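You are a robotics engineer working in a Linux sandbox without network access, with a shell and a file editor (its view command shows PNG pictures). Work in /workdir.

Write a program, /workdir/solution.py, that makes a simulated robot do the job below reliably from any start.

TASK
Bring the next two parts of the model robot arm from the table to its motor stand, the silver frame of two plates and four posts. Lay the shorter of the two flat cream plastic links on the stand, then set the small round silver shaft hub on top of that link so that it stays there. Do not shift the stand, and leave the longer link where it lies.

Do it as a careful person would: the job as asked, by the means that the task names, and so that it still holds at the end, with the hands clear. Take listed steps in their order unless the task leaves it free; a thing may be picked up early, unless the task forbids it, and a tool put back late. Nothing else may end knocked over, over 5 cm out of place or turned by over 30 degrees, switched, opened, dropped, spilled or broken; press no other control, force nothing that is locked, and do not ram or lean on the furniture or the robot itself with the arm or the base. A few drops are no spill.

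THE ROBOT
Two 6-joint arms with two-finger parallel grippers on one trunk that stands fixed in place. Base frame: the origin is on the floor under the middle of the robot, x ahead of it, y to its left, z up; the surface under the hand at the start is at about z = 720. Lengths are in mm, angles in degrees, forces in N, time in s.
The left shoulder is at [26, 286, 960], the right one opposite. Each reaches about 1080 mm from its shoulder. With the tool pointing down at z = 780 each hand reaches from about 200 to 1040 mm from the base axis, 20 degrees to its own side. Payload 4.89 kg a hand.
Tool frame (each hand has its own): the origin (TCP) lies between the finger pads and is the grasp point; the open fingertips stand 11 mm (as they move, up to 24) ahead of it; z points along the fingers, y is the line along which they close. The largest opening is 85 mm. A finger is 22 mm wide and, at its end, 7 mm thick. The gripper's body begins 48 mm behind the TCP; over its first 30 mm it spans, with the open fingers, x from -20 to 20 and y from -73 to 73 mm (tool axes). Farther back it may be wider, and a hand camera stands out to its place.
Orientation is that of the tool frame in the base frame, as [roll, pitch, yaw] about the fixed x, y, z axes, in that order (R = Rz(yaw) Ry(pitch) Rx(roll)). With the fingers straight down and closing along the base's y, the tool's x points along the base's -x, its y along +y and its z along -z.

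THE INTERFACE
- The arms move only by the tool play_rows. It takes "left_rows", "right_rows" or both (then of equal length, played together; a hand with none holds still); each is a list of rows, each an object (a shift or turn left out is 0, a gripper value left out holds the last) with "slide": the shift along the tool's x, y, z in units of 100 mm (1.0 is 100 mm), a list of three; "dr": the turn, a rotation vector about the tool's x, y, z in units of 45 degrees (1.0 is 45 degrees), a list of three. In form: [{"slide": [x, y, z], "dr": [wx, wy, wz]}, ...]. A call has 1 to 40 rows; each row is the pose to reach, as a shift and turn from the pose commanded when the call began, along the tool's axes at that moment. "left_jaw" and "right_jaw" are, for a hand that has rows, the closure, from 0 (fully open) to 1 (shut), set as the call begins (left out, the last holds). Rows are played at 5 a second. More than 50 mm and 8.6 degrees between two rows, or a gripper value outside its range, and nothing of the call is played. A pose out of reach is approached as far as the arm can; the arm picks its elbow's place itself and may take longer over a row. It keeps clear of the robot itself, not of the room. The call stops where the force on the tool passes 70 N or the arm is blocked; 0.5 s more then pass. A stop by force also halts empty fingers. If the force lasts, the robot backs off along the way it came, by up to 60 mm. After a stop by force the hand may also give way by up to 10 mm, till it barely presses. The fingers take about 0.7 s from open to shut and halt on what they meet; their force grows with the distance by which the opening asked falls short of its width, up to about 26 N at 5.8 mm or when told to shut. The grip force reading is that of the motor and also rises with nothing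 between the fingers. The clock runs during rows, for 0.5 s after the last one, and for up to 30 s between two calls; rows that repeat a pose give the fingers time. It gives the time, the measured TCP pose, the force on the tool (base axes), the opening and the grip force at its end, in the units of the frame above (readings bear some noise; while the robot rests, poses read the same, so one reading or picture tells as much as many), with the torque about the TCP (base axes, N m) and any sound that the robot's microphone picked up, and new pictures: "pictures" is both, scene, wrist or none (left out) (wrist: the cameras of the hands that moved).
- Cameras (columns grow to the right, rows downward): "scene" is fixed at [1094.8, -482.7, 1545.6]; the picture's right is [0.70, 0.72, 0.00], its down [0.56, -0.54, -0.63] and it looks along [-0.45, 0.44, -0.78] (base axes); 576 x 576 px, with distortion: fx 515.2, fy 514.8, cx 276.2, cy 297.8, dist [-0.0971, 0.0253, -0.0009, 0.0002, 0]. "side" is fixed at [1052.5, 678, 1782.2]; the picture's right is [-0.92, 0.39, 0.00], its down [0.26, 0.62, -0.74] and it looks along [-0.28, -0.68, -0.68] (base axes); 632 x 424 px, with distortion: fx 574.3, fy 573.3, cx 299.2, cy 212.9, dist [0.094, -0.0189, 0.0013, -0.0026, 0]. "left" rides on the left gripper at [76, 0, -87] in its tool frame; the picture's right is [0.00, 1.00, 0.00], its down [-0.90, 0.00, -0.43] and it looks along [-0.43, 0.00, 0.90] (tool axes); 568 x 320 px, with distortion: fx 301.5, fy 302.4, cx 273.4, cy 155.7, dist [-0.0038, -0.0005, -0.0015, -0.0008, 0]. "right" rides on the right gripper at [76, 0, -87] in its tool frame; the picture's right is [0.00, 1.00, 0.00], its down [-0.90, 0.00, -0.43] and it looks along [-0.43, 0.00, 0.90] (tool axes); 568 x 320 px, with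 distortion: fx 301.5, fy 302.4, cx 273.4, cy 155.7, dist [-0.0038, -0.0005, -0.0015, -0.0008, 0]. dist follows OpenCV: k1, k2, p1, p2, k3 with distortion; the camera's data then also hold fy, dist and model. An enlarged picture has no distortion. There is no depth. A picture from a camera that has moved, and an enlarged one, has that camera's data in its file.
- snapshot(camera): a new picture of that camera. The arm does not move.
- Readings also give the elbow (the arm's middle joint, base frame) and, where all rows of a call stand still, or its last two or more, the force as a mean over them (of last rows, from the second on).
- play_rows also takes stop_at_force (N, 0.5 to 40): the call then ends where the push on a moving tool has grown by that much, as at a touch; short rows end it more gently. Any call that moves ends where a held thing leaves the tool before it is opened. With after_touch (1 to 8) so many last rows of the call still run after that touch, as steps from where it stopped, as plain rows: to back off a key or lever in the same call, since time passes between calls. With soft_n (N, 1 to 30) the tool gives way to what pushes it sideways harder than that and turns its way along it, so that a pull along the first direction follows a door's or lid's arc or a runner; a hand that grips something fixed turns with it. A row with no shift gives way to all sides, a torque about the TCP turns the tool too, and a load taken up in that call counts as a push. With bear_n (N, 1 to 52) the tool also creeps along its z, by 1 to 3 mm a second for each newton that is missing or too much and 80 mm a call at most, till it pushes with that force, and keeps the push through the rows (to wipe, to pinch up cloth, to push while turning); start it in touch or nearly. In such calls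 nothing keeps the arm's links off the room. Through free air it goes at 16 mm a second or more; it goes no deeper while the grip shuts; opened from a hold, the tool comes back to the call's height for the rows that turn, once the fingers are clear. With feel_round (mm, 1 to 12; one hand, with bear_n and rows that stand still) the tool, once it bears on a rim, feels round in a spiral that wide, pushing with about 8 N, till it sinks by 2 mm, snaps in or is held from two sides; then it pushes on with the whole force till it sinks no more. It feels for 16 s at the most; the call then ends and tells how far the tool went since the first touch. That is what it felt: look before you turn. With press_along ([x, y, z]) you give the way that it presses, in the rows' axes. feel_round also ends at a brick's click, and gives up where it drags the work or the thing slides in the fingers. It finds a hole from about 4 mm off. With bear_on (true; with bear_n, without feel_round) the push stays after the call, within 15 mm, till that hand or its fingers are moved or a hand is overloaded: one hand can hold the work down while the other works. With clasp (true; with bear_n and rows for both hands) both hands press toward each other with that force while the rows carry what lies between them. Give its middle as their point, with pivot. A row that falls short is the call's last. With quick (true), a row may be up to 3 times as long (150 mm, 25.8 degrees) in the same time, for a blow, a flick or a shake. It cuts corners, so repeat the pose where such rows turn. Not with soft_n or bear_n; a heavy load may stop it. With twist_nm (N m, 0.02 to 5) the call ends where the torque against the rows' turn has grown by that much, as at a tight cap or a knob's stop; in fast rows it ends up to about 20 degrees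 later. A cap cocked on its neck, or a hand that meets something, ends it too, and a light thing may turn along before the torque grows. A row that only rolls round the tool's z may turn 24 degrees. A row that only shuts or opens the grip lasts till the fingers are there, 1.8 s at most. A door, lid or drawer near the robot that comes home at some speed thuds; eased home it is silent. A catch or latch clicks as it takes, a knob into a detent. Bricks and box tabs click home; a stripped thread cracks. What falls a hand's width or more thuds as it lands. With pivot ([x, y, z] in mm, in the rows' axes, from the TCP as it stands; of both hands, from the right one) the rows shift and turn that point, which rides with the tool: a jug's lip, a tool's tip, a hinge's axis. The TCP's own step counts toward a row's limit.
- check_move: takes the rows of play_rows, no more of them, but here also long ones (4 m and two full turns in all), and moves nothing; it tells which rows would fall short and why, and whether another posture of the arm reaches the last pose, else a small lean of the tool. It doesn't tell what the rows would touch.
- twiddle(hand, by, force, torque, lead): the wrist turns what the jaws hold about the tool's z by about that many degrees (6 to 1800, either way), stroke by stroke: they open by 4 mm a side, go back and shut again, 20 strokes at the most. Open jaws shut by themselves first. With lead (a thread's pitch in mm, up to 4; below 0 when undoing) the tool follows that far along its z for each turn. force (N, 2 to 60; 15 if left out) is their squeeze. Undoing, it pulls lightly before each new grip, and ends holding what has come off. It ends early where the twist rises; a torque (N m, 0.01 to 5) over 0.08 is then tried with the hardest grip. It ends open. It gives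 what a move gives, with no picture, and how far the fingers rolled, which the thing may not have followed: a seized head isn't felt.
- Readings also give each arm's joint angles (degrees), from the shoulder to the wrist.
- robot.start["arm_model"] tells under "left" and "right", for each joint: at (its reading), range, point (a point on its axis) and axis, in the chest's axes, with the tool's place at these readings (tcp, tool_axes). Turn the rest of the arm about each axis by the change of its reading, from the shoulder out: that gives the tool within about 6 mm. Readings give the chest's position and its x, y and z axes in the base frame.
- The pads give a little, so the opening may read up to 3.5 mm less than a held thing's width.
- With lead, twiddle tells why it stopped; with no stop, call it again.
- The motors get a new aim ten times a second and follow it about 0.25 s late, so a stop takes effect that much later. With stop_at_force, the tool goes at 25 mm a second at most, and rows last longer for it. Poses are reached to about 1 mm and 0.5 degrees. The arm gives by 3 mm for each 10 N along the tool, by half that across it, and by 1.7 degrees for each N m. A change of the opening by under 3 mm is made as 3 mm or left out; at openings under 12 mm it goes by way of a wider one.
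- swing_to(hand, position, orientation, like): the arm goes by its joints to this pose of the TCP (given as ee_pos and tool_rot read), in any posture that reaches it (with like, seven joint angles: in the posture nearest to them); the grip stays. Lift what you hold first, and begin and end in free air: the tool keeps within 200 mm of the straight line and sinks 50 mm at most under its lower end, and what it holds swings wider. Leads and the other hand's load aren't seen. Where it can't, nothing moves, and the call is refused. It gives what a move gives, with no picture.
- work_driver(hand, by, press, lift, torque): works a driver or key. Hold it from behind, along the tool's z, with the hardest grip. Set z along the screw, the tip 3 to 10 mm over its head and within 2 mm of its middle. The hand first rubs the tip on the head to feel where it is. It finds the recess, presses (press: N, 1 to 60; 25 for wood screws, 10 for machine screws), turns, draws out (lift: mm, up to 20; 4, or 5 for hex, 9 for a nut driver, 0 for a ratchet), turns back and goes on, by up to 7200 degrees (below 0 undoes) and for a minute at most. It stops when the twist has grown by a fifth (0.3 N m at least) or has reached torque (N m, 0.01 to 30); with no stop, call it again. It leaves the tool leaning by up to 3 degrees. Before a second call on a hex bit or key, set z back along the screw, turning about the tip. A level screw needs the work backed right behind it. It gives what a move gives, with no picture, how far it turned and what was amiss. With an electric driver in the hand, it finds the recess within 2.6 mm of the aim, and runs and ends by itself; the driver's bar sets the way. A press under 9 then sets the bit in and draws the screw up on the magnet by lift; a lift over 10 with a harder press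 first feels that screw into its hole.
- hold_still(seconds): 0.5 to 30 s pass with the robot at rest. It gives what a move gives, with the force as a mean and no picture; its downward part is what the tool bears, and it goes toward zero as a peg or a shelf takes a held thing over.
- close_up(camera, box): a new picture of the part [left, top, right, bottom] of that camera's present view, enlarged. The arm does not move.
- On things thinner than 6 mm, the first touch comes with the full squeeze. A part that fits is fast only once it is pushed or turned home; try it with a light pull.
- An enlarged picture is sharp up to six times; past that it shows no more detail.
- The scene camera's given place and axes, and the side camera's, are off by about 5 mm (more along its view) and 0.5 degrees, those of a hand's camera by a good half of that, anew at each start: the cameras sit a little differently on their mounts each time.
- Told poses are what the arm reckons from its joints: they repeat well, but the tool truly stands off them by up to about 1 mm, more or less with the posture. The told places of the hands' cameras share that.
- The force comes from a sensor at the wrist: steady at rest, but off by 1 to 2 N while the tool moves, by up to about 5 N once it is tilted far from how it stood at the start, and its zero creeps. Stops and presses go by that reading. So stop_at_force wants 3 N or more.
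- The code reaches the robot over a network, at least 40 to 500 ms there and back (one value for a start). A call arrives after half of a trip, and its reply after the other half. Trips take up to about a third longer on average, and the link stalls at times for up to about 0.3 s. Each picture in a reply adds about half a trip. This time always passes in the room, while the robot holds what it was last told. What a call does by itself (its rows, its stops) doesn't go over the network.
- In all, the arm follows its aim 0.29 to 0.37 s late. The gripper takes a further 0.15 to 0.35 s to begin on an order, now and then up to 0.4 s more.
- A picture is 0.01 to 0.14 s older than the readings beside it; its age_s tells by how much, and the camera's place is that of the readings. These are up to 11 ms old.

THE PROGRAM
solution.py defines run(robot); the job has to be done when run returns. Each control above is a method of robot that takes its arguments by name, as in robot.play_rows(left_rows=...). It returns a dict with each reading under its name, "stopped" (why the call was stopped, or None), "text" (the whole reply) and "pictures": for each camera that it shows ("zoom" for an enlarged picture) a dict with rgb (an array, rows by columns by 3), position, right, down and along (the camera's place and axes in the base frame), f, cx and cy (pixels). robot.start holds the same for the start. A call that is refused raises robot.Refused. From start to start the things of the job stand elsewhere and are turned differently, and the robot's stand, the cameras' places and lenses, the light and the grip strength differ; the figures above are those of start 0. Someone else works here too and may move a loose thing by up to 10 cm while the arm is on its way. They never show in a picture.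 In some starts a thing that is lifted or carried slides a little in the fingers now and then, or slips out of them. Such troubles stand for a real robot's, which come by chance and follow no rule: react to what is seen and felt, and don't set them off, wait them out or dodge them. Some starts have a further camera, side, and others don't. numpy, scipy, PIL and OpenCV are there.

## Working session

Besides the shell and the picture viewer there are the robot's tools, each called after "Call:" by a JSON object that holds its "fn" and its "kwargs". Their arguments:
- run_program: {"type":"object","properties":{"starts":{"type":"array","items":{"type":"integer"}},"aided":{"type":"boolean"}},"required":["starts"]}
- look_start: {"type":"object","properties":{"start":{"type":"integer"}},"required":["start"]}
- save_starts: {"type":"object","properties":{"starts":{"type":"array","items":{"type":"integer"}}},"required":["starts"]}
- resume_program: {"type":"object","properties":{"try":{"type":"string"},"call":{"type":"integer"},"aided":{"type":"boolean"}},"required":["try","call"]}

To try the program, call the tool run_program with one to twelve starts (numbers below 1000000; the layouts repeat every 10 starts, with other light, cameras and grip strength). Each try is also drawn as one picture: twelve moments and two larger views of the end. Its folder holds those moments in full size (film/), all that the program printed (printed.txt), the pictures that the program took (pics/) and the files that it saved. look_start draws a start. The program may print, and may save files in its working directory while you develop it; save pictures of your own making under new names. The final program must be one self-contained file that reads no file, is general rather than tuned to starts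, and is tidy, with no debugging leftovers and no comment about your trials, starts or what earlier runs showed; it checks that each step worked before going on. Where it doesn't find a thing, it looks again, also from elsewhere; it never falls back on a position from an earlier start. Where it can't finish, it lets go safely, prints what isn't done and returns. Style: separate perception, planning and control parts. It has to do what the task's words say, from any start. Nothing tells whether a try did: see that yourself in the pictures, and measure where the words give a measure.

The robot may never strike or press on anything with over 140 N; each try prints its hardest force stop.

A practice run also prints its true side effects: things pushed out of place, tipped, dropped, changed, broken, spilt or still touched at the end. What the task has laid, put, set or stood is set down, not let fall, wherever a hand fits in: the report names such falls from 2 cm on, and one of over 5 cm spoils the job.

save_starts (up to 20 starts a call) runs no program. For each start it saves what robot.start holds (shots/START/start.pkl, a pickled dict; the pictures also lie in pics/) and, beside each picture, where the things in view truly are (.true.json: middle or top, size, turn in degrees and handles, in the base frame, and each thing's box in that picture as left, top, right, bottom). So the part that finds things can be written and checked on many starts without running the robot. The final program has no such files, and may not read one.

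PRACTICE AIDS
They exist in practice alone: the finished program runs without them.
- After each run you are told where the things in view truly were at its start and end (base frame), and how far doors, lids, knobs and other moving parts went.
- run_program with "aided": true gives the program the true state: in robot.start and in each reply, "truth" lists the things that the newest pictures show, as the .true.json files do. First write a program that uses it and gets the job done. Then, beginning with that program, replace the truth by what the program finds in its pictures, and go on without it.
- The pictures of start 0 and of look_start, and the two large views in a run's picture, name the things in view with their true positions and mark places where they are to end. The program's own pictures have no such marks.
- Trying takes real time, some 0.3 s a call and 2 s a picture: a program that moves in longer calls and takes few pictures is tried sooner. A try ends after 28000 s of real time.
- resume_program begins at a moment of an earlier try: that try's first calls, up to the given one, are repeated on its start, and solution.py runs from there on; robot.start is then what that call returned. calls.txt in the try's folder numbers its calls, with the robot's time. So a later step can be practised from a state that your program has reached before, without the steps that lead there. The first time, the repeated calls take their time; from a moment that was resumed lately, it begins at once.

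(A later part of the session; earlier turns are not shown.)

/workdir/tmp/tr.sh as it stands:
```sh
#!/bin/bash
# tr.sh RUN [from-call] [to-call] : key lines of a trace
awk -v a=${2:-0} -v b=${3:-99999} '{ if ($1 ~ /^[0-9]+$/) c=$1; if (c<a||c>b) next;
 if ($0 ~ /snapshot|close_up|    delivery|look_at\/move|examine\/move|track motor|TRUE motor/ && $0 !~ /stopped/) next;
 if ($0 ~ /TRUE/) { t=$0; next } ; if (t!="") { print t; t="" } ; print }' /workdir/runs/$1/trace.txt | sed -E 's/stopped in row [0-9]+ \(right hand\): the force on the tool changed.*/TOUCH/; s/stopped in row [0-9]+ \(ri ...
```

Call:
{"fn": "run_program", "kwargs": {"starts": [30,33,35,31], "aided": true}}

```text
start 30: the program ran to its end; ended at 579 s after 365 calls; force stops 0; side effects: none; picture: runs/011_start30/film.png
truly, at the start (base frame, mm): short link middle [653.0, -132.0, 728.0], turned -164.0 degrees; motor stand middle [997.0, -146.0, 799.0], turned -98.0 degrees; shaft hub middle [622.0, 30.0, 726.0], turned 55.0 degrees; left outlet box switch middle [776.0, 162.0, 750.0], turned to 10.0 degrees (shut -10.0, open 10.0); power supply plug middle [775.0, 98.0, 757.0], turned -90.0 degrees; long link middle [600.0, -421.0, 728.0], turned -90.0 degrees; printed wheel middle [772.0, -252.0, 760.0], turned to 0.0 degrees (shut 0.0, open 360.0); power supply cord middle [749.0, 53.0, 735.0]; speed knob middle [759.0, -118.0, 752.0], turned to 0.0 degrees (shut 0.0, open 270.0); motor test rig middle [772.0, -180.0, 751.0], turned -90.0 degrees
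truly, at the end (base frame, mm): short link middle [998.0, -141.0, 887.0], turned 70.0 degrees; motor stand middle [997.0, -146.0, 799.0], turned -98.0 degrees; shaft hub middle [986.0, -172.0, 902.0], turned 105.0 degrees; printed wheel middle [772.0, -252.0, 760.0], turned to 0.0 degrees (shut 0.0, open 360.0); speed knob middle [759.0, -118.0, 752.0], turned to 0.0 degrees (shut 0.0, open 270.0); long link middle [600.0, -421.0, 728.0], turned -90.0 degrees; motor test rig middle [772.0, -180.0, 751.0], turned -90.0 degrees; direction switch middle [789.0, -125.0, 756.0], turned to -0.0 degrees (shut -25.0, open 25.0); test probe middle [754.0, -360.0, 726.0], turned -90.0 degrees; USB plug middle [848.0, -198.0, 752.0], turned -96.0 degrees; wire connector middle [980.0, -230.0, 881.0], turned -102.0 degrees; black meter lead middle [840.0, -160.0, 732.0]
truly, parts that move: left outlet box switch turns from -10 (shut) to 10 (open) degrees: 10 at the start, 10 to 10 on the way, 10 at the end; printed wheel turns from 0 (shut) to 360 (open) degrees: 0 at the start, 0 to 0 on the way, 0 at the end; speed knob turns from 0 (shut) to 270 (open) degrees: 0 at the start, 0 to 0 on the way, 0 at the end; meter dial turns from 0 (shut) to 270 (open) degrees: 0 at the start, 0 to 0 on the way, 0 at the end; space bar slides from 0 (shut) to 2 (open) mm: -0 at the start, -0 to -0 on the way, -0 at the end; direction switch turns from -25 (shut) to 25 (open) degrees: -0 at the start, -0 to -0 on the way, -0 at the end; test button slides from 0 (shut) to 2 (open) mm: -0 at the start, -0 to -0 on the way, -0 at the end; voltage trimmer turns from 0 (shut) to 240 (open) degrees: 120 at the start, 120 to 120 on the way, 120 at the end
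dropped short link -> [([672.0, -135.0, 728.0], 57.0, 0)]
Trying again: drop.
dropped short link -> [([672.0, -143.0, 728.0], 67.0, 0)]
Trying again: drop.
Trying again: the part slipped out of the fingers.
dropped shaft hub -> [([628.0, 23.0, 726.0], 66.0, 0)]
Trying again: drop.
dropped shaft hub -> [([672.0, 20.0, 726.0], -149.0, 180)]
Trying again: drop.
Done: the short link lies on the stand and the shaft hub stands on it.

start 33: the program ran to its end; ended at 130 s after 85 calls; force stops 0; side effects: link short was dropped, not set down; picture: runs/011_start33/film.png
truly, at the start (base frame, mm): short link middle [457.0, -64.0, 728.0], turned 107.0 degrees; motor stand middle [947.0, -146.0, 799.0], turned -98.0 degrees; shaft hub middle [459.0, 134.0, 726.0], turned 92.0 degrees; printed wheel middle [722.0, -252.0, 760.0], turned to 0.0 degrees (shut 0.0, open 360.0); wire connector middle [930.0, -230.0, 881.0], turned -102.0 degrees; test probe middle [704.0, -360.0, 726.0], turned -90.0 degrees; motor test rig middle [722.0, -180.0, 751.0], turned -90.0 degrees; USB plug middle [798.0, -198.0, 752.0], turned -96.0 degrees; direction switch middle [739.0, -125.0, 756.0], turned to -0.0 degrees (shut -25.0, open 25.0); speed knob middle [709.0, -118.0, 752.0], turned to 0.0 degrees (shut 0.0, open 270.0); long link middle [550.0, -421.0, 728.0], turned -90.0 degrees; USB cable middle [812.0, -329.0, 735.0]; power supply plug middle [725.0, 98.0, 757.0], turned -90.0 degrees; left outlet box switch middle [726.0, 162.0, 750.0], turned to 10.0 degrees (shut -10.0, open 10.0); black meter lead middle [790.0, -160.0, 732.0]; meter dial middle [890.0, -346.0, 755.0], turned to 0.0 degrees (shut 0.0, open 270.0)
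truly, at the end (base frame, mm): short link middle [712.0, -141.0, 764.0], turned 29.0 degrees; motor stand middle [947.0, -146.0, 799.0], turned -98.0 degrees; shaft hub middle [459.0, 134.0, 726.0], turned 92.0 degrees; printed wheel middle [722.0, -252.0, 760.0], turned to -0.0 degrees (shut 0.0, open 360.0); speed knob middle [709.0, -118.0, 752.0], turned to 0.9 degrees (shut 0.0, open 270.0); motor test rig middle [722.0, -180.0, 751.0], turned -90.0 degrees; direction switch middle [739.0, -125.0, 756.0], turned to -0.0 degrees (shut -25.0, open 25.0); wire connector middle [930.0, -230.0, 881.0], turned -102.0 degrees; USB plug middle [798.0, -198.0, 752.0], turned -96.0 degrees; test probe middle [704.0, -360.0, 726.0], turned -90.0 degrees; long link middle [550.0, -421.0, 728.0], turned -90.0 degrees; black meter lead middle [790.0, -160.0, 732.0]; USB cable middle [812.0, -329.0, 735.0]; link wire middle [818.0, -139.0, 731.0], turned -96.0 degrees; link wire middle [823.0, -144.0, 731.0], turned -96.0 degrees; link wire middle [827.0, -149.0, 731.0], turned -96.0 degrees
truly, parts that move: printed wheel turns from 0 (shut) to 360 (open) degrees: 0 at the start, 0 to 0 on the way, -0 at the end; direction switch turns from -25 (shut) to 25 (open) degrees: -0 at the start, -0 to -0 on the way, -0 at the end; speed knob turns from 0 (shut) to 270 (open) degrees: 0 at the start, 0 to 0.9 on the way, 0.9 at the end; left outlet box switch turns from -10 (shut) to 10 (open) degrees: 10 at the start, 10 to 10 on the way, 10 at the end; meter dial turns from 0 (shut) to 270 (open) degrees: 0 at the start, 0 to 0 on the way, 0 at the end; space bar slides from 0 (shut) to 2 (open) mm: -0 at the start, -0 to -0 on the way, -0 at the end; test button slides from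 0 (shut) to 2 (open) mm: -0 at the start, -0 to -0 on the way, -0 at the end; voltage trimmer turns from 0 (shut) to 240 (open) degrees: 120 at the start, 120 to 120 on the way, 120 at the end
dropped short link -> [([712.0, -141.0, 764.0], 29.0, 22)]
Trying again: drop.
Trying again: the arm didn't get to where it should.
Trying again: the arm didn't get to where it should.
Trying again: the arm didn't get to where it should.
Trying again: the arm didn't get to where it should.
Not done, neither part is in place: the hand couldn't be freed.

start 35: the program ran to its end; ended at 385 s after 225 calls; force stops 0; side effects: hub was dropped, not set down; picture: runs/011_start35/film.png
truly, at the start (base frame, mm): short link middle [601.0, -144.0, 728.0], turned -127.0 degrees; motor stand middle [1047.0, -146.0, 799.0], turned -98.0 degrees; shaft hub middle [707.0, -13.0, 726.0], turned -149.0 degrees; long link middle [650.0, -421.0, 728.0], turned -90.0 degrees; left outlet box switch middle [826.0, 162.0, 750.0], turned to 10.0 degrees (shut -10.0, open 10.0); printed wheel middle [822.0, -252.0, 760.0], turned to 0.0 degrees (shut 0.0, open 360.0); power supply plug middle [825.0, 98.0, 757.0], turned -90.0 degrees; power supply cord middle [799.0, 53.0, 735.0]; speed knob middle [809.0, -118.0, 752.0], turned to 0.0 degrees (shut 0.0, open 270.0); motor test rig middle [822.0, -180.0, 751.0], turned -90.0 degrees; test probe middle [804.0, -360.0, 726.0], turned -90.0 degrees; direction switch middle [839.0, -125.0, 756.0], turned to -0.0 degrees (shut -25.0, open 25.0); USB plug middle [898.0, -198.0, 752.0], turned -96.0 degrees; black meter lead middle [890.0, -160.0, 732.0]; USB cable middle [912.0, -329.0, 735.0]
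truly, at the end (base frame, mm): short link middle [1043.0, -149.0, 887.0], turned -130.0 degrees; motor stand middle [1047.0, -146.0, 799.0], turned -98.0 degrees; shaft hub middle [784.0, -80.0, 728.0], turned -137.0 degrees; printed wheel middle [822.0, -252.0, 760.0], turned to -0.0 degrees (shut 0.0, open 360.0); long link middle [650.0, -421.0, 728.0], turned -90.0 degrees; speed knob middle [809.0, -118.0, 752.0], turned to 0.0 degrees (shut 0.0, open 270.0); motor test rig middle [822.0, -180.0, 751.0], turned -90.0 degrees; direction switch middle [839.0, -125.0, 756.0], turned to 0.0 degrees (shut -25.0, open 25.0); test probe middle [804.0, -360.0, 726.0], turned -90.0 degrees
truly, parts that move: left outlet box switch turns from -10 (shut) to 10 (open) degrees: 10 at the start, 10 to 10 on the way, 10 at the end; printed wheel turns from 0 (shut) to 360 (open) degrees: 0 at the start, 0 to 0 on the way, -0 at the end; speed knob turns from 0 (shut) to 270 (open) degrees: 0 at the start, 0 to 0 on the way, 0 at the end; direction switch turns from -25 (shut) to 25 (open) degrees: -0 at the start, -0 to -0 on the way, 0 at the end; meter dial turns from 0 (shut) to 270 (open) degrees: 0 at the start, 0 to 0 on the way, 0 at the end; test button slides from 0 (shut) to 2 (open) mm: -0 at the start, -0 to -0 on the way, -0 at the end; voltage trimmer turns from 0 (shut) to 240 (open) degrees: 120 at the start, 120 to 120 on the way, 120 at the end; tweezers leg turns from 0 (shut) to 4 (open) degrees: -0 at the start, -0 to -0 on the way, -0 at the end
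dropped short link -> [([695.0, -139.0, 728.0], -139.0, 0)]
Trying again: drop.
dropped short link -> [([694.0, -137.0, 728.0], -129.0, 0)]
Trying again: drop.
dropped shaft hub -> [([784.0, -80.0, 728.0], -137.0, 140)]
Trying again: drop.
Trying again: something is in the way of the fingers at the shaft hub.
Trying again: something is in the way of the fingers at the shaft hub.
Trying again: the arm didn't get to where it should.
Trying again: the arm didn't get to where it should.
Trying again: the arm didn't get to where it should.
Trying again: the arm didn't get to where it should.
Not done, the shaft hub isn't on the link: the hand couldn't be freed.

start 31: the program ran to its end; ended at 501 s after 247 calls; force stops 0; side effects: hub on the floor; hub was dropped, not set down; picture: runs/011_start31/film.png
truly, at the start (base frame, mm): short link middle [552.0, 68.0, 728.0], turned -61.0 degrees; motor stand middle [997.0, -46.0, 799.0], turned -98.0 degrees; shaft hub middle [515.0, -59.0, 726.0], turned 30.0 degrees; printed wheel middle [772.0, -152.0, 760.0], turned to 0.0 degrees (shut 0.0, open 360.0); long link middle [600.0, -321.0, 728.0], turned -90.0 degrees; test probe middle [754.0, -260.0, 726.0], turned -90.0 degrees; motor test rig middle [772.0, -80.0, 751.0], turned -90.0 degrees; speed knob middle [759.0, -18.0, 752.0], turned to 0.0 degrees (shut 0.0, open 270.0); direction switch middle [789.0, -25.0, 756.0], turned to -0.0 degrees (shut -25.0, open 25.0); USB plug middle [848.0, -98.0, 752.0], turned -96.0 degrees; USB cable middle [862.0, -229.0, 735.0]; wire connector middle [980.0, -130.0, 881.0], turned -102.0 degrees; black meter lead middle [840.0, -60.0, 732.0]; left outlet box switch middle [776.0, 262.0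, 750.0], turned to 10.0 degrees (shut -10.0, open 10.0); link wire middle [873.0, -44.0, 731.0], turned -96.0 degrees; link wire middle [877.0, -49.0, 731.0], turned -96.0 degrees
truly, at the end (base frame, mm): short link middle [994.0, -51.0, 887.0], turned -120.0 degrees; motor stand middle [997.0, -46.0, 799.0], turned -98.0 degrees; shaft hub middle [64.0, -507.0, 10.0], turned 56.0 degrees; long link middle [600.0, -321.0, 728.0], turned -90.0 degrees; printed wheel middle [772.0, -152.0, 760.0], turned to 0.0 degrees (shut 0.0, open 360.0); test probe middle [754.0, -260.0, 726.0], turned -90.0 degrees; motor test rig middle [772.0, -80.0, 751.0], turned -90.0 degrees; speed knob middle [759.0, -18.0, 752.0], turned to 0.0 degrees (shut 0.0, open 270.0); USB cable middle [862.0, -229.0, 735.0]
truly, parts that move: printed wheel turns from 0 (shut) to 360 (open) degrees: 0 at the start, 0 to 0 on the way, 0 at the end; speed knob turns from 0 (shut) to 270 (open) degrees: 0 at the start, 0 to 0 on the way, 0 at the end; direction switch turns from -25 (shut) to 25 (open) degrees: -0 at the start, -0 to -0 on the way, -0 at the end; left outlet box switch turns from -10 (shut) to 10 (open) degrees: 10 at the start, 10 to 10 on the way, 10 at the end; space bar slides from 0 (shut) to 2 (open) mm: -0 at the start, -0 to -0 on the way, -0 at the end; meter dial turns from 0 (shut) to 270 (open) degrees: 0 at the start, 0 to 0 on the way, 0 at the end; enter key slides from 0 (shut) to 2 (open) mm: -0 at the start, -0 to -0 on the way, -0 at the end; test button slides from 0 (shut) to 2 (open) mm: -0 at the start, -0 to -0 on the way, -0 at the end
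dropped short link -> [([692.0, 25.0, 728.0], -120.0, 0)]
Trying again: drop.
dropped short link -> [([672.0, -8.0, 728.0], -116.0, 0)]
Trying again: drop.
dropped shaft hub -> [([141.0, -393.0, 10.0], 56.0, 90)]
Trying again: drop.
Not done, the shaft hub isn't on the link: the shaft hub wasn't found.
```

```bash
cd /workdir && tmp/tr.sh 011_start33 40 | cut -c1-150; echo; tmp/tr.sh 011_start35 165 | cut -c1-150; grep -n "arm didn" -B3 runs/011_start33/trace.txt | head -5; tail -5 runs/011_start33/calls.txt | cut -c1-400
```

```text
40 62.4 test/patched [ 716.8 -154.9 914.2] 80 25 0 w 43.6 corner 889.4 
 TRUE link [726, -121, 897] 75.0 2 [886, 907]
41 63.9 patched/move [ 716.9 -155.4 913.6] 80 -0 -6 w 43.6 corner 891.5 
 TRUE link [727, -132, 883] 71.0 28 [848, 918]
42 66.2 test/patched [ 716.9 -155.3 913.8] 80 -0 -6 w 51.6 corner 893.0 
 TRUE link [712, -141, 764] 29.0 22 [734, 794]
43 68.0 test/patched [ 716.9 -155.3 913.8] 80 -0 -6 w 51.6 corner 893.0 
46 69.5 recover/rise/move [ 716.5 -155.4 943.5] 80 -0 -6 w 51.6 corner 922.7 
 recover RECOVERED from drop
 sightings link z879 
 landings [ 682. -152. 736.]; [ 742. -124. 760.]; [458. -40. 728.]; [ 654. -212. 864.]
 recognise link None
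 recognise link [ 713.6 -137.5 756.1] y28 t23.0 s0.75 w0.41
 grasp put aside w32 az38 lean-35 cant11 sink13.0
81 123.6 pick/move [ 743.8 -132.8 953.7] 39 -31 10 w 45.2 corner 929.6 
82 124.8 recover/rise/move [ 741.2 -134. 963.3] 39 -31 10 w 45.2 corner 939.2 
83 125.9 recover/rise/move [ 739.8 -134.4 972.7] 39 -31 10 w 45.2 corner 948.5 
84 127.0 recover/rise/move [ 738.1 -135.1 982.3] 39 -30 10 w 45.2 corner 958.1 
85 129.8 test/withdraw/move [ 600.1 -250. 1099.7] 39 25 0 w 85.2 corner 1085.2 

165 267.7 patched/move [806. -73. 864.1] 40 17 16 w 19.2 corner 838.5 
 TRUE hub [802, -68, 843] -141.0 34 [831, 855]
166 270.0 test/patched [806.3 -73. 863.5] 40 17 16 w 27.3 corner 838.3 thud
 TRUE hub [784, -80, 728] -137.0 140 [715, 740]
167 272.0 test/patched [806.3 -73. 863.5] 40 17 16 w 27.3 corner 838.3 
170 273.9 recover/rise/move [805.8 -73.1 893.3] 40 17 16 w 27.3 corner 868.1 
 recover RECOVERED from drop
 track link [1042.1 -149.8 879. ] y-130 t0.0 s0.74 w0.64
 sightings hub z896 
 sightings hub z888 
 sightings hub z879 [1081.5 -67.1 879. ] y10 t0.0 s0.34 w0.29
 recognise hub None
 landings [786. -80. 728.]; [ 690. -112. 896.]; [ 606. -172. 728.]; [670. -32. 856.]
 recognise hub [780. -82.4 732.8] y-130 t139.9 s0.63 w0.55
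 grasp put aside w20 az206 lean0 cant-0 sink9.1
205 339.1 pick/move [783.1 -80.7 820.4] 206 -0 0 w 34.5 corner 797.0 
206 341.9 pick/feel [782.6 -81.4 776.3] 206 -0 -0 w 34.5 corner 752.9 
207 343.4 pick/feel [782.5 -81.5 768.1] 206 -0 -0 w 34.5 corner 744.7 TOUCH
208 344.7 recover/rise/move [781.6 -81.5 797.5] 206 -0 -0 w 34.5 corner 774.1 
 recover RECOVERED from something is in the way of the fingers at the hub
 recognise hub [781.3 -81.3 733. ] y122 t138.7 s0.62 w0.51
 grasp put aside w20 az205 lean0 cant-0 sink9.2
213 360.3 pick/move [783.5 -80.7 819.5] 205 -0 0 w 33.9 corner 796.0 
214 363.1 pick/feel [783.5 -80.7 776.3] 205 -0 0 w 33.9 corner 752.8 
215 364.6 pick/feel [783.8 -80.1 768.1] 205 -0 0 w 34.5 corner 744.7 TOUCH
216 366.0 recover/rise/move [783.4 -80.3 797.7] 205 -0 0 w 34.5 corner 774.3 
 recover RECOVERED from something is in the way of the fingers at the hub
 recognise hub [781.6 -81.2 733.3] y123 t139.2 s0.57 w0.52
 grasp put aside w20 az186 lean25 cant-0 sink9.1
221 378.9 pick/move [867.1 -99.6 953.8] 122 25 -0 w 33.9 corner 927.9 
222 380.0 recover/rise/move [866. -99.9 962.6] 122 25 -1 w 33.9 corner 936.7 
223 381.1 recover/rise/move [ 864.7 -100.9 972.2] 122 25 -1 w 33.9 corner 946.3 
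224 382.3 recover/rise/move [ 862.6 -100.8 981.8] 122 25 -1 w 33.9 corner 955.9 
225 385.2 test/withdraw/move [ 599.9 -249.9 1099.4] 121 25 -0 w 85.2 corner 1084.9 
81 123.6 s play_rows
82 124.8 s play_rows
83 125.9 s play_rows
84 127.0 s play_rows
85 129.8 s play_rows
```

```bash
cd /workdir && wc -l src/*.py && cat build.sh && cat tmp/mk.sh
```

```text
  118 src/p0_head.py
  378 src/p1_perception.py
  150 src/p2_things.py
  328 src/p3_planning.py
  109 src/p4_control.py
  301 src/p5_job.py
 1384 total
#!/bin/bash
# build.sh [final|dev [extra file]]
cd /workdir
if [ "$1" = final ]; then cat src/p*.py > solution.py; else cat src/p*.py $2 tmp/dev_tail.py > solution.py; fi
python3 -c "import ast;ast.parse(open('solution.py').read())" && wc -l solution.py
#!/bin/bash
# mk.sh "DROPS=(1,1);SPAN=(0,300);TIP=30"
cd /workdir; (echo; echo; echo "$1"; cat tmp/drop.py) > tmp/drop_cfg.py; ./build.sh dev tmp/drop_cfg.py
```

```bash
cd /workdir && cat src/p0_head.py src/p3_planning.py
```

```text
"""Lay the short link on the motor stand, then set the shaft hub on the link's boss.

Perception fits edge models of the parts to the hand camera's pictures, planning turns their poses into
tool poses that the arm reaches, control moves the arm, and the job checks and repeats the steps.
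Lengths are in mm and angles in degrees, in the robot's base frame.
"""
from copy import copy
from dataclasses import dataclass, replace
from functools import cache
from itertools import product

import cv2
import numpy as np
from scipy.spatial.transform import Rotation

X, Y, UP = np.eye(3)
TABLE_Z = 720.0

# The link's frame lies on its flat face, with x from the boss to the small end and z through the boss.
LINK_THICKNESS, LINK_HEIGHT = 9.0, 17.0
BOSS_X, BOSS_RADIUS, BIG_RADIUS = -33.0, 16.0, 22.0
END_X, END_RADIUS = 42.0, 13.0
LINK_BALANCE_X = -9.0
# The hub's frame lies on its flange's free face, with z through the collar.
FLANGE_RADIUS, FLANGE_HEIGHT, COLLAR_RADIUS, HUB_HEIGHT, BORE_RADIUS = 10.0, 8.0, 5.0, 12.0, 3.0
# The stand's frame lies in the middle of its top plate, with x along it.
PLATE_HALF, SCREW_AT, PLATE_Z = np.array([101.5, 38.5]), np.array([88.0, 27.0]), TABLE_Z + 159.0

FULL_OPENING = 85.0
CAMERA_AT, CAMERA_LOOKS = np.array([76.0, 0.0, -87.0]), np.array([-0.43, 0.0, 0.903])


class Mishap(Exception):
    """A step went wrong in a way that a new look and another go may mend."""


class Stuck(Exception):
    """The job can't be finished."""


# ---------------------------------------------------------------- geometry

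def heading(azimuth):
    """Level unit vector(s) at this azimuth."""
    a = np.radians(azimuth)
    return np.stack([np.cos(a), np.sin(a), np.zeros_like(a)], -1)


def azimuth_of(vector):
    return float(np.degrees(np.arctan2(vector[1], vector[0])))


def wrap(angle, period=360.0):
    return (angle + period / 2) % period - period / 2


def unit(vector):
    return vector / (np.linalg.norm(vector, axis=-1, keepdims=True) + 1e-9)


def turned(yaw=0.0, pitch=0.0, roll=0.0):
    return Rotation.from_euler("xyz", [roll, pitch, yaw], degrees=True).as_matrix()


def level_distance(a, b):
    return float(np.linalg.norm(np.asarray(a)[:2] - np.asarray(b)[:2]))


def at_height(point, z):
    return np.array([point[0], point[1], z], float)


@dataclass
class Pose:
    """Origin p and axes R of a frame."""
    p: np.ndarray
    R: np.ndarray

    def __call__(self, points):
        return np.asarray(points, float) @ self.R.T + self.p

    def __matmul__(self, other):
        return Pose(self(other.p), self.R @ other.R)

    def inverse(self):
        return Pose(-self.R.T @ self.p, self.R.T)

    def shifted(self, shift):
        return Pose(self.p + shift, self.R)

    @property
    def yaw(self):
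        return azimuth_of(self.R[:, 0])

    @property
    def tilt(self):
        """Angle between the frame's z and the vertical."""
        return float(np.degrees(np.arccos(np.clip(self.R[2, 2], -1, 1))))

    @property
    def upright(self):
        return self.tilt < 0.1


def finger_reach(opening):
    """How far the fingertips stand ahead of the TCP; they swing on a link of 57 mm."""
    return np.sqrt(57.15 ** 2 - (opening / 2 - 5.4) ** 2) - 32.5


def finger_boxes(opening):
    """Corners of boxes round the pads, fingers and knuckles, in the tool frame."""
    gap, tip = opening / 2, finger_reach(opening)
    spans = [(11, gap, gap + 7.5, tip - 38, tip), (14, gap + 6, gap + 17, tip - 45, tip - 7),
             (19, gap + 2, gap + 26, tip - 60, tip - 36), (19, gap + 20, 70, -62, tip - 50)]
    return [np.array([[x, side * y, z] for x in (-half, half) for y in (y0, y1) for z in (z0, z1)])
            for half, y0, y1, z0, z1 in spans for side in (-1, 1)]


# ---------------------------------------------------------------- planning: the arm

POINTING_DOWN = np.diag([1.0, -1.0, -1.0])


@dataclass
class Stance:
    """A tool pose: the TCP, the azimuth that the fingers lean toward, that lean, and a sideways cant.

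    At a positive lean the camera is on top. The azimuth isn't wrapped, as it tells how the wrist is wound.
    """
    azimuth: float
    lean: float
    cant: float = 0.0
    p: np.ndarray = None

    @classmethod
    def of(cls, pose, near_azimuth):
        azimuth, cant, pitch = Rotation.from_matrix(pose.R @ POINTING_DOWN).as_euler("ZXY", degrees=True)
        return cls(near_azimuth + wrap(azimuth - near_azimuth), -pitch, cant, pose.p)

    @property
    def R(self):
        turn = Rotation.from_euler("ZXY", [self.azimuth, self.cant, -self.lean], degrees=True)
        return turn.as_matrix() @ POINTING_DOWN

    @property
    def pose(self):
        return Pose(self.p, self.R)

    def corner(self, opening):
        """The point between the fingertips' lowest corners, in the tool frame."""
        return np.array([-11.0 * np.clip(self.lean / 10, -1, 1), 0.0, finger_reach(opening)])

    def bringing(self, local, point):
        """The same angles, with a point of the tool frame brought to a point of the base frame."""
        return replace(self, p=point - self.R @ local)

    def shifted(self, shift):
        return replace(self, p=self.p + shift)

    def at_least(self, z):
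        return replace(self, p=at_height(self.p, max(self.p[2], z)))

    def steps_to(self, goal, pace):
        start, end = (np.r_[stance.azimuth, stance.lean, stance.cant, stance.p] for stance in (self, goal))
        count = int(max(np.linalg.norm((end - start)[:3]) / 7, np.linalg.norm((end - start)[3:]) / pace)) + 1
        return [Stance(*step[:3], step[3:]) for step in np.linspace(start, end, count + 1)[1:]]


class Arm:
    """The right arm's kinematics, to tell which stances it reaches in its present kind of posture."""

    def __init__(self, start):
        model = start["arm_model"]["right"]
        chest = Pose(np.array(start["chest position"], float), np.array(start["chest axes"], float).T)
        joints = np.linalg.norm(model["axis"], axis=1) > 0.5
        self.home, self.ranges = np.array(model["at"])[joints], np.array(model["range"])[joints]
        self.axes, self.points = unit(np.array(model["axis"])[joints]) @ chest.R.T, chest(model["point"])[joints]
        self.tool = chest @ Pose(np.array(model["tcp"], float),
                                 Rotation.from_matrix(np.array(model["tool_axes"]).T).as_matrix())

    def forward(self, angles):
        """The tool's pose, and each joint's axis and a point on it."""
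        link, axes, points = Pose(np.zeros(3), np.eye(3)), [], []
        turns = Rotation.from_rotvec(self.axes * (angles - self.home)[:, None], degrees=True).as_matrix()
        for axis, point, turn in zip(self.axes, self.points, turns):
            axes.append(link.R @ axis)
            points.append(link(point))
            link = link @ Pose(point - turn @ point, turn)
        return link @ self.tool, np.array(axes), np.array(points)

    def bearing(self, point):
        return azimuth_of(point - self.points[0])

    def within_wrist_range(self, stance):
        """The stance, turned back if the wrist can't wind that far at its place."""
        bearing = self.bearing(stance.p)
        return replace(stance, azimuth=float(np.clip(stance.azimuth, bearing + 15, bearing + 345)))

    def reaches(self, stance):
        goal, bearing = stance.pose, self.bearing(stance.p)
        angles = np.array([bearing, 40, 80, 130, 90, 180 - stance.azimuth + bearing])
        for _ in range(15):
            tool, axes, points = self.forward(angles)
            error = np.r_[goal.p - tool.p, 300 * Rotation.from_matrix(goal.R @ tool.R.T).as_rotvec()]
            if np.linalg.norm(error) < 0.5:
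                within = (angles > self.ranges[:, 0] + 6) & (angles < self.ranges[:, 1] - 6)
                return bool(within.all() and angles[2] > 18)
            jacobian = np.vstack([np.cross(axes, tool.p - points).T, 300 * axes.T])
            step = np.degrees(np.linalg.solve(jacobian.T @ jacobian + 25 * np.eye(6), jacobian.T @ error))
            angles = angles + step * min(1.0, 20 / np.abs(step).max())
        return False


@cache
def hand_points(opening):
    """Points that fill the fingers, the gripper, its camera and the wrist, in the tool frame."""
    def filling(corners, step):
        return list(product(*(np.linspace(low, high, int((high - low) / step) + 2)
                              for low, high in zip(np.min(corners, 0), np.max(corners, 0)))))

    ring = heading(np.arange(0, 360, 10))
    return np.vstack([*(filling(box, 8.0) for box in finger_boxes(opening)),
                      filling([CAMERA_AT - 22, CAMERA_AT + 22], 10.0),
                      *((45 if back < 180 else 60) * ring - back * UP for back in range(80, 280, 12))])


# ---------------------------------------------------------------- planning: grasps and routes

@dataclass(eq=False)
class Hold:
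    """Where the pads may meet a thing, in its frame. A round place has no fixed closing direction."""
    centre: np.ndarray
    width: float
    across: np.ndarray
    cost: float

    def directions(self, pose):
        """Closing directions in the base frame, each with a cost."""
        if self.across is not None:
            return [(turned(slew) @ pose.R @ self.across, abs(slew)) for slew in (0, 6, -6)]
        if 25 < pose.tilt < 155:
            return [(turned(slew) @ unit(np.cross(UP, pose.R[:, 2])), abs(slew)) for slew in (0, 6, -6)]
        return [(heading(azimuth), 0) for azimuth in range(0, 180, 10)]


WAIST = Hold(np.array([-3.0, 0, LINK_THICKNESS / 2]), 38.5, Y, 0)
BIG_END = Hold(np.array([BOSS_X, 0, LINK_THICKNESS / 2]), 2 * BIG_RADIUS, Y, 10)
NECK = Hold(np.array([25.0, 0, LINK_THICKNESS / 2]), 31.5, Y, 25)
BOSS = Hold(np.array([BOSS_X, 0, (LINK_THICKNESS + LINK_HEIGHT) / 2]), 2 * BOSS_RADIUS, None, 30)
FLANGE = Hold(FLANGE_HEIGHT / 2 * UP, 2 * FLANGE_RADIUS, None, 0)

DELIVER, TURN_OVER, PUT_ASIDE = "deliver", "turn over", "put aside"
STEEPEST_LEAN, STEEPEST_BACKWARD_LEAN = 55.0, -35.0
# The point of each part that goes onto the middle of its seat.
FOOTING = {LINK: np.array([-5.0, 0.0, 0.0]), HUB: np.zeros(3)}


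@dataclass
class Grasp:
    """A way to take a thing: sink is how far the fingertips go below the middle of the hold."""
    hold: Hold
    angles: Stance
    sink: float
    purpose: str

    @property
    def opening(self):
        return self.hold.width + (20.0 if self.purpose == DELIVER else 14.0)

    def stance(self, pose):
        """Where the tool stands with the fingers shut on the thing at this pose."""
        back = 0.25 * self.sink * np.sign(self.angles.lean) * heading(self.angles.azimuth)
        corner = pose(self.hold.centre) - self.sink * UP - back
        return self.angles.bringing(self.angles.corner(self.hold.width), corner)


def righting(thing, axis):
    """The lean at which a held thing, with this z axis in the tool frame, is best set down; and its tilt then."""
    leans = np.arange(STEEPEST_BACKWARD_LEAN, STEEPEST_LEAN + 1)
    upward = axis[0] * np.sin(np.radians(leans)) - axis[2] * np.cos(np.radians(leans))
    tilts = np.degrees(np.arccos(np.clip(upward if thing is HUB else np.abs(upward), -1, 1)))
    return leans[np.argmin(tilts)], tilts.min()


class Planner:
    """Chooses stances that the arm reaches and that keep clear of the stand and the clutter."""

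    def __init__(self, arm):
        self.arm, self.clutter, self.stand = arm, None, None

    def hits_stand(self, stance, opening, clearance):
        """Whether the hand, where it is over the stand's plate, comes lower than a clearance above it."""
        if self.stand is None:
            return False
        points = self.stand.inverse()(stance.pose(hand_points(opening)))
        return bool(((np.abs(points[:, :2]) < PLATE_HALF + 15).all(1) & (points[:, 2] < clearance)).any())

    def crowding(self, stance, opening, tallest):
        """A cost for how much of the hand comes lower than the tops of things on the table."""
        points = stance.pose(hand_points(opening))
        depth = TABLE_Z + 1.2 * self.clutter.at(tallest, points) - np.maximum(points[:, 2], TABLE_Z + 3)
        return 40 * float(np.sqrt(np.clip(depth / 10, 0, 1).sum()))

    def first_possible(self, options, opening, clearance=-12.0):
        """Of options (cost, result, stances that it needs), the cheapest result that is possible, or None."""
        for _, result, stances in sorted(options, key=lambda option: option[0]):
            if all(not self.hits_stand(stance, opening, clearance) and self.arm.reaches(stance) for stance in stances):
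                return result
        return None

    def viewpoint(self, target, distance, azimuth, aside=0.0):
        """A stance whose camera has the target in the clear upper middle of its picture, or aside of it."""
        options = []
        for turn, lean, farther in product(range(-180, 181, 15), (25, 35, 45, 55), (0, 60, 150)):
            sight = CAMERA_AT + (distance + farther) * (CAMERA_LOOKS + 0.1 * X) + aside * Y
            stance = Stance(azimuth + turn, lean).bringing(sight, target)
            options.append((0.3 * abs(turn) + lean + 0.3 * farther, stance, [stance]))
        return self.first_possible(options, FULL_OPENING, clearance=50.0)

    def delivery(self, seat, along):
        """The least leaning angles at which the hand reaches a seat, heading about along what bears it."""
        options = []
        for azimuth, lean in product(range(20, 341, 5), range(25, 61, 5)):
            askew, angles = abs(wrap(azimuth - along, 180)), Stance(azimuth, lean)
            stance = angles.bringing(angles.corner(WAIST.width), seat + 8 * heading(azimuth))
            options.append((lean + max(0.2 * askew, askew - 16), angles, [stance.shifted(55 * UP), stance]))
        return self.first_possible(options, FULL_OPENING)

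    def grasp(self, thing, pose, delivery, failed):
        """The best grasp; failed lists the stances at which grasps went wrong before."""
        tallest, options = self.clutter.tallest(6.0), []
        for grasp, cost in self.grasp_options(thing, pose, delivery):
            stance = grasp.stance(pose)
            cost += self.crowding(stance, grasp.opening, tallest) + 0.05 * abs(stance.azimuth - delivery.azimuth)
            cost += sum(100 for other in failed if np.linalg.norm(other.p - stance.p) < 12
                        and abs(wrap(other.azimuth - stance.azimuth, 180)) < 25)
            options.append((cost, grasp, [stance, stance.shifted(55 * UP)]))
        return self.first_possible(options, 60.0)

    def grasp_options(self, thing, pose, delivery):
        holds = [FLANGE] if thing is HUB else [WAIST, BIG_END, NECK] + [BOSS] * (pose.tilt < 20)
        leans = {STEEPEST_BACKWARD_LEAN, 0.0, 25.0, delivery.lean, STEEPEST_LEAN}
        far_boss = self.stand.p + LINK_HEIGHT * UP + (FOOTING[LINK][0] - BOSS_X) * heading(delivery.azimuth)
        either_way = thing is HUB or self.delivery(far_boss, delivery.azimuth) is not None
        for hold in holds:
            floor = pose([BOSS_X, 0, LINK_THICKNESS])[2] if hold is BOSS else thing.shape.lowest(pose)
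            sink = min(pose(hold.centre)[2] - floor - 0.4, 13.0)
            for (across, slew), way, lean in product(hold.directions(pose), range(-1, 4), leans):
                across = across * (-1) ** way
                azimuth = wrap(azimuth_of(across) + 90 - 180 * way) + 180 * way
                angles = Stance(azimuth, lean, float(np.clip(-np.degrees(np.arcsin(across[2])), -30, 30)))
                boss_near = heading(azimuth) @ pose.R[:, 0] > 0
                if pose.upright and lean == delivery.lean and hold is not BOSS and (either_way or boss_near):
                    purpose, cost = DELIVER, 0.0
                elif pose.tilt > 165 and lean == STEEPEST_LEAN and hold is BIG_END and boss_near:
                    purpose, cost = TURN_OVER, 0.0
                else:
                    purpose = PUT_ASIDE
                    tilt = righting(thing, angles.R.T @ pose.R[:, 2])[1]
                    cost = 60 + 0.1 * abs(lean) + 0.2 * tilt + 30 * (tilt > 57) + 60 * (tilt > 100)
                if -20 < azimuth < 400:
                    yield Grasp(hold, angles, sink, purpose), cost + hold.cost + slew

    def near_stand(self, start, end):
        """Whether the hand may pass over the stand between two places."""
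        line = np.linspace(start, end, 20)
        return self.stand is None or np.linalg.norm((line - self.stand.p)[:, :2], axis=1).min() < 230

    def route(self, start, goal):
        """Waypoints that cross the bench above everything on it."""
        height = PLATE_Z + 75 if self.near_stand(start.p, goal.p) else TABLE_Z + Clutter.TALL + 50
        return [start.at_least(height), goal.at_least(height), goal]

    def carry_route(self, start, goal):
        """Waypoints for a load: it is turned first, and stays no higher than what it has to pass."""
        def passing_height(point):
            if self.near_stand(point, point):
                return max(PLATE_Z + 60, goal.p[2])
            return TABLE_Z + self.clutter.at(tallest, point) + 55

        tallest = self.clutter.tallest(80.0)
        line = np.linspace(start.p, goal.p, int(level_distance(start.p, goal.p) / 35) + 2)
        needed = np.array([passing_height(point) for point in line])
        gaps = np.linalg.norm(line[:, None, :2] - line[None, :, :2], axis=2)
        heights = np.max(needed - 1.5 * gaps, axis=1)
        heights[0] = max(heights[0], start.p[2])
        way = [self.arm.within_wrist_range(replace(goal, p=at_height(*place))) for place in zip(line, heights)]
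        return [start.at_least(heights[0]), *way, goal]

    def cheapest_turn(self, stances_for, azimuth):
        """Of the stances that a job on the table needs at each azimuth, the best; sideways is preferred."""
        tallest, options = self.clutter.tallest(15.0), []
        for turn in range(-180, 181, 15):
            stances = stances_for(azimuth + turn)
            cost = 0.1 * abs(turn) + 0.3 * abs(wrap(azimuth + turn - 90, 180))
            options.append((cost + self.crowding(stances[-1], 60.0, tallest), stances, stances))
        return self.first_possible(options, 60.0)

    def putting_aside(self, thing, held, spot, azimuth):
        """Stances above and at the spot where a held thing is set down, as nearly right way up as can be."""
        def stances_for(azimuth):
            stance = Stance(azimuth, righting(thing, held.R[:, 2])[0]).bringing(held(thing.shape.middle), spot)
            stance = stance.shifted((TABLE_Z - lowest_of_load(thing, held, stance)) * UP)
            return [stance.shifted(30 * UP), stance]
        return self.cheapest_turn(stances_for, azimuth)

    def turning_over(self, pivot, spot, azimuth):
        """Stances for a link held upside down at its big end: level, swung past upright, and laid back."""
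        def stances_for(azimuth):
            high, low = spot - 13 * heading(azimuth) + 112 * UP, spot + 45 * heading(azimuth) + 14 * UP
            return [Stance(azimuth, STEEPEST_LEAN).bringing(pivot, high),
                    Stance(azimuth, -STEEPEST_LEAN).bringing(pivot, high), Stance(azimuth, -20.0).bringing(pivot, low)]
        return self.cheapest_turn(stances_for, azimuth)


def laying_back(start, pivot):
    """The arc that lowers the big end of a link whose tip stands on the table, while it swivels in the fingers."""
    length, place = END_X + END_RADIUS - BOSS_X, start.pose(pivot)
    end = Stance(start.azimuth, -20.0)
    end_height = (end.R @ (pivot - end.corner(BIG_END.width)))[2] + 2
    first, last = np.arcsin(np.clip(np.array([place[2] - TABLE_Z, end_height]) / length, 0, 0.96))
    tip = at_height(place - length * np.cos(first) * heading(start.azimuth), TABLE_Z)
    arc = []
    for angle in np.linspace(first, last, 22)[1:]:
        lean = np.interp(np.degrees(angle), [np.degrees(last), 45.0], [end.lean, start.lean])
        place = tip + (length - 1) * (np.cos(angle) * heading(start.azimuth) + np.sin(angle) * UP)
        arc.append(Stance(start.azimuth, lean).bringing(pivot, place))
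    return arc


def lowest_of_load(thing, held, stance):
    return thing.shape.lowest(stance.pose @ held)


def lies_well(link, stand):
    """Whether the link lies flat and boss up on the top plate, with both ends well inside it."""
    ends = (stand.inverse() @ link)([[BOSS_X, 0, 0], [END_X, 0, 0]])
    return link.upright and bool((np.abs(ends) < np.append(PLATE_HALF - 10, 5)).all())


def sits_well(hub, link):
    """Whether the hub stands upright in the middle of the link's boss."""
    offset = hub.p - link([BOSS_X, 0, LINK_HEIGHT])
    return hub.upright and np.linalg.norm(offset[:2]) < 5 and abs(offset[2]) < 6
```

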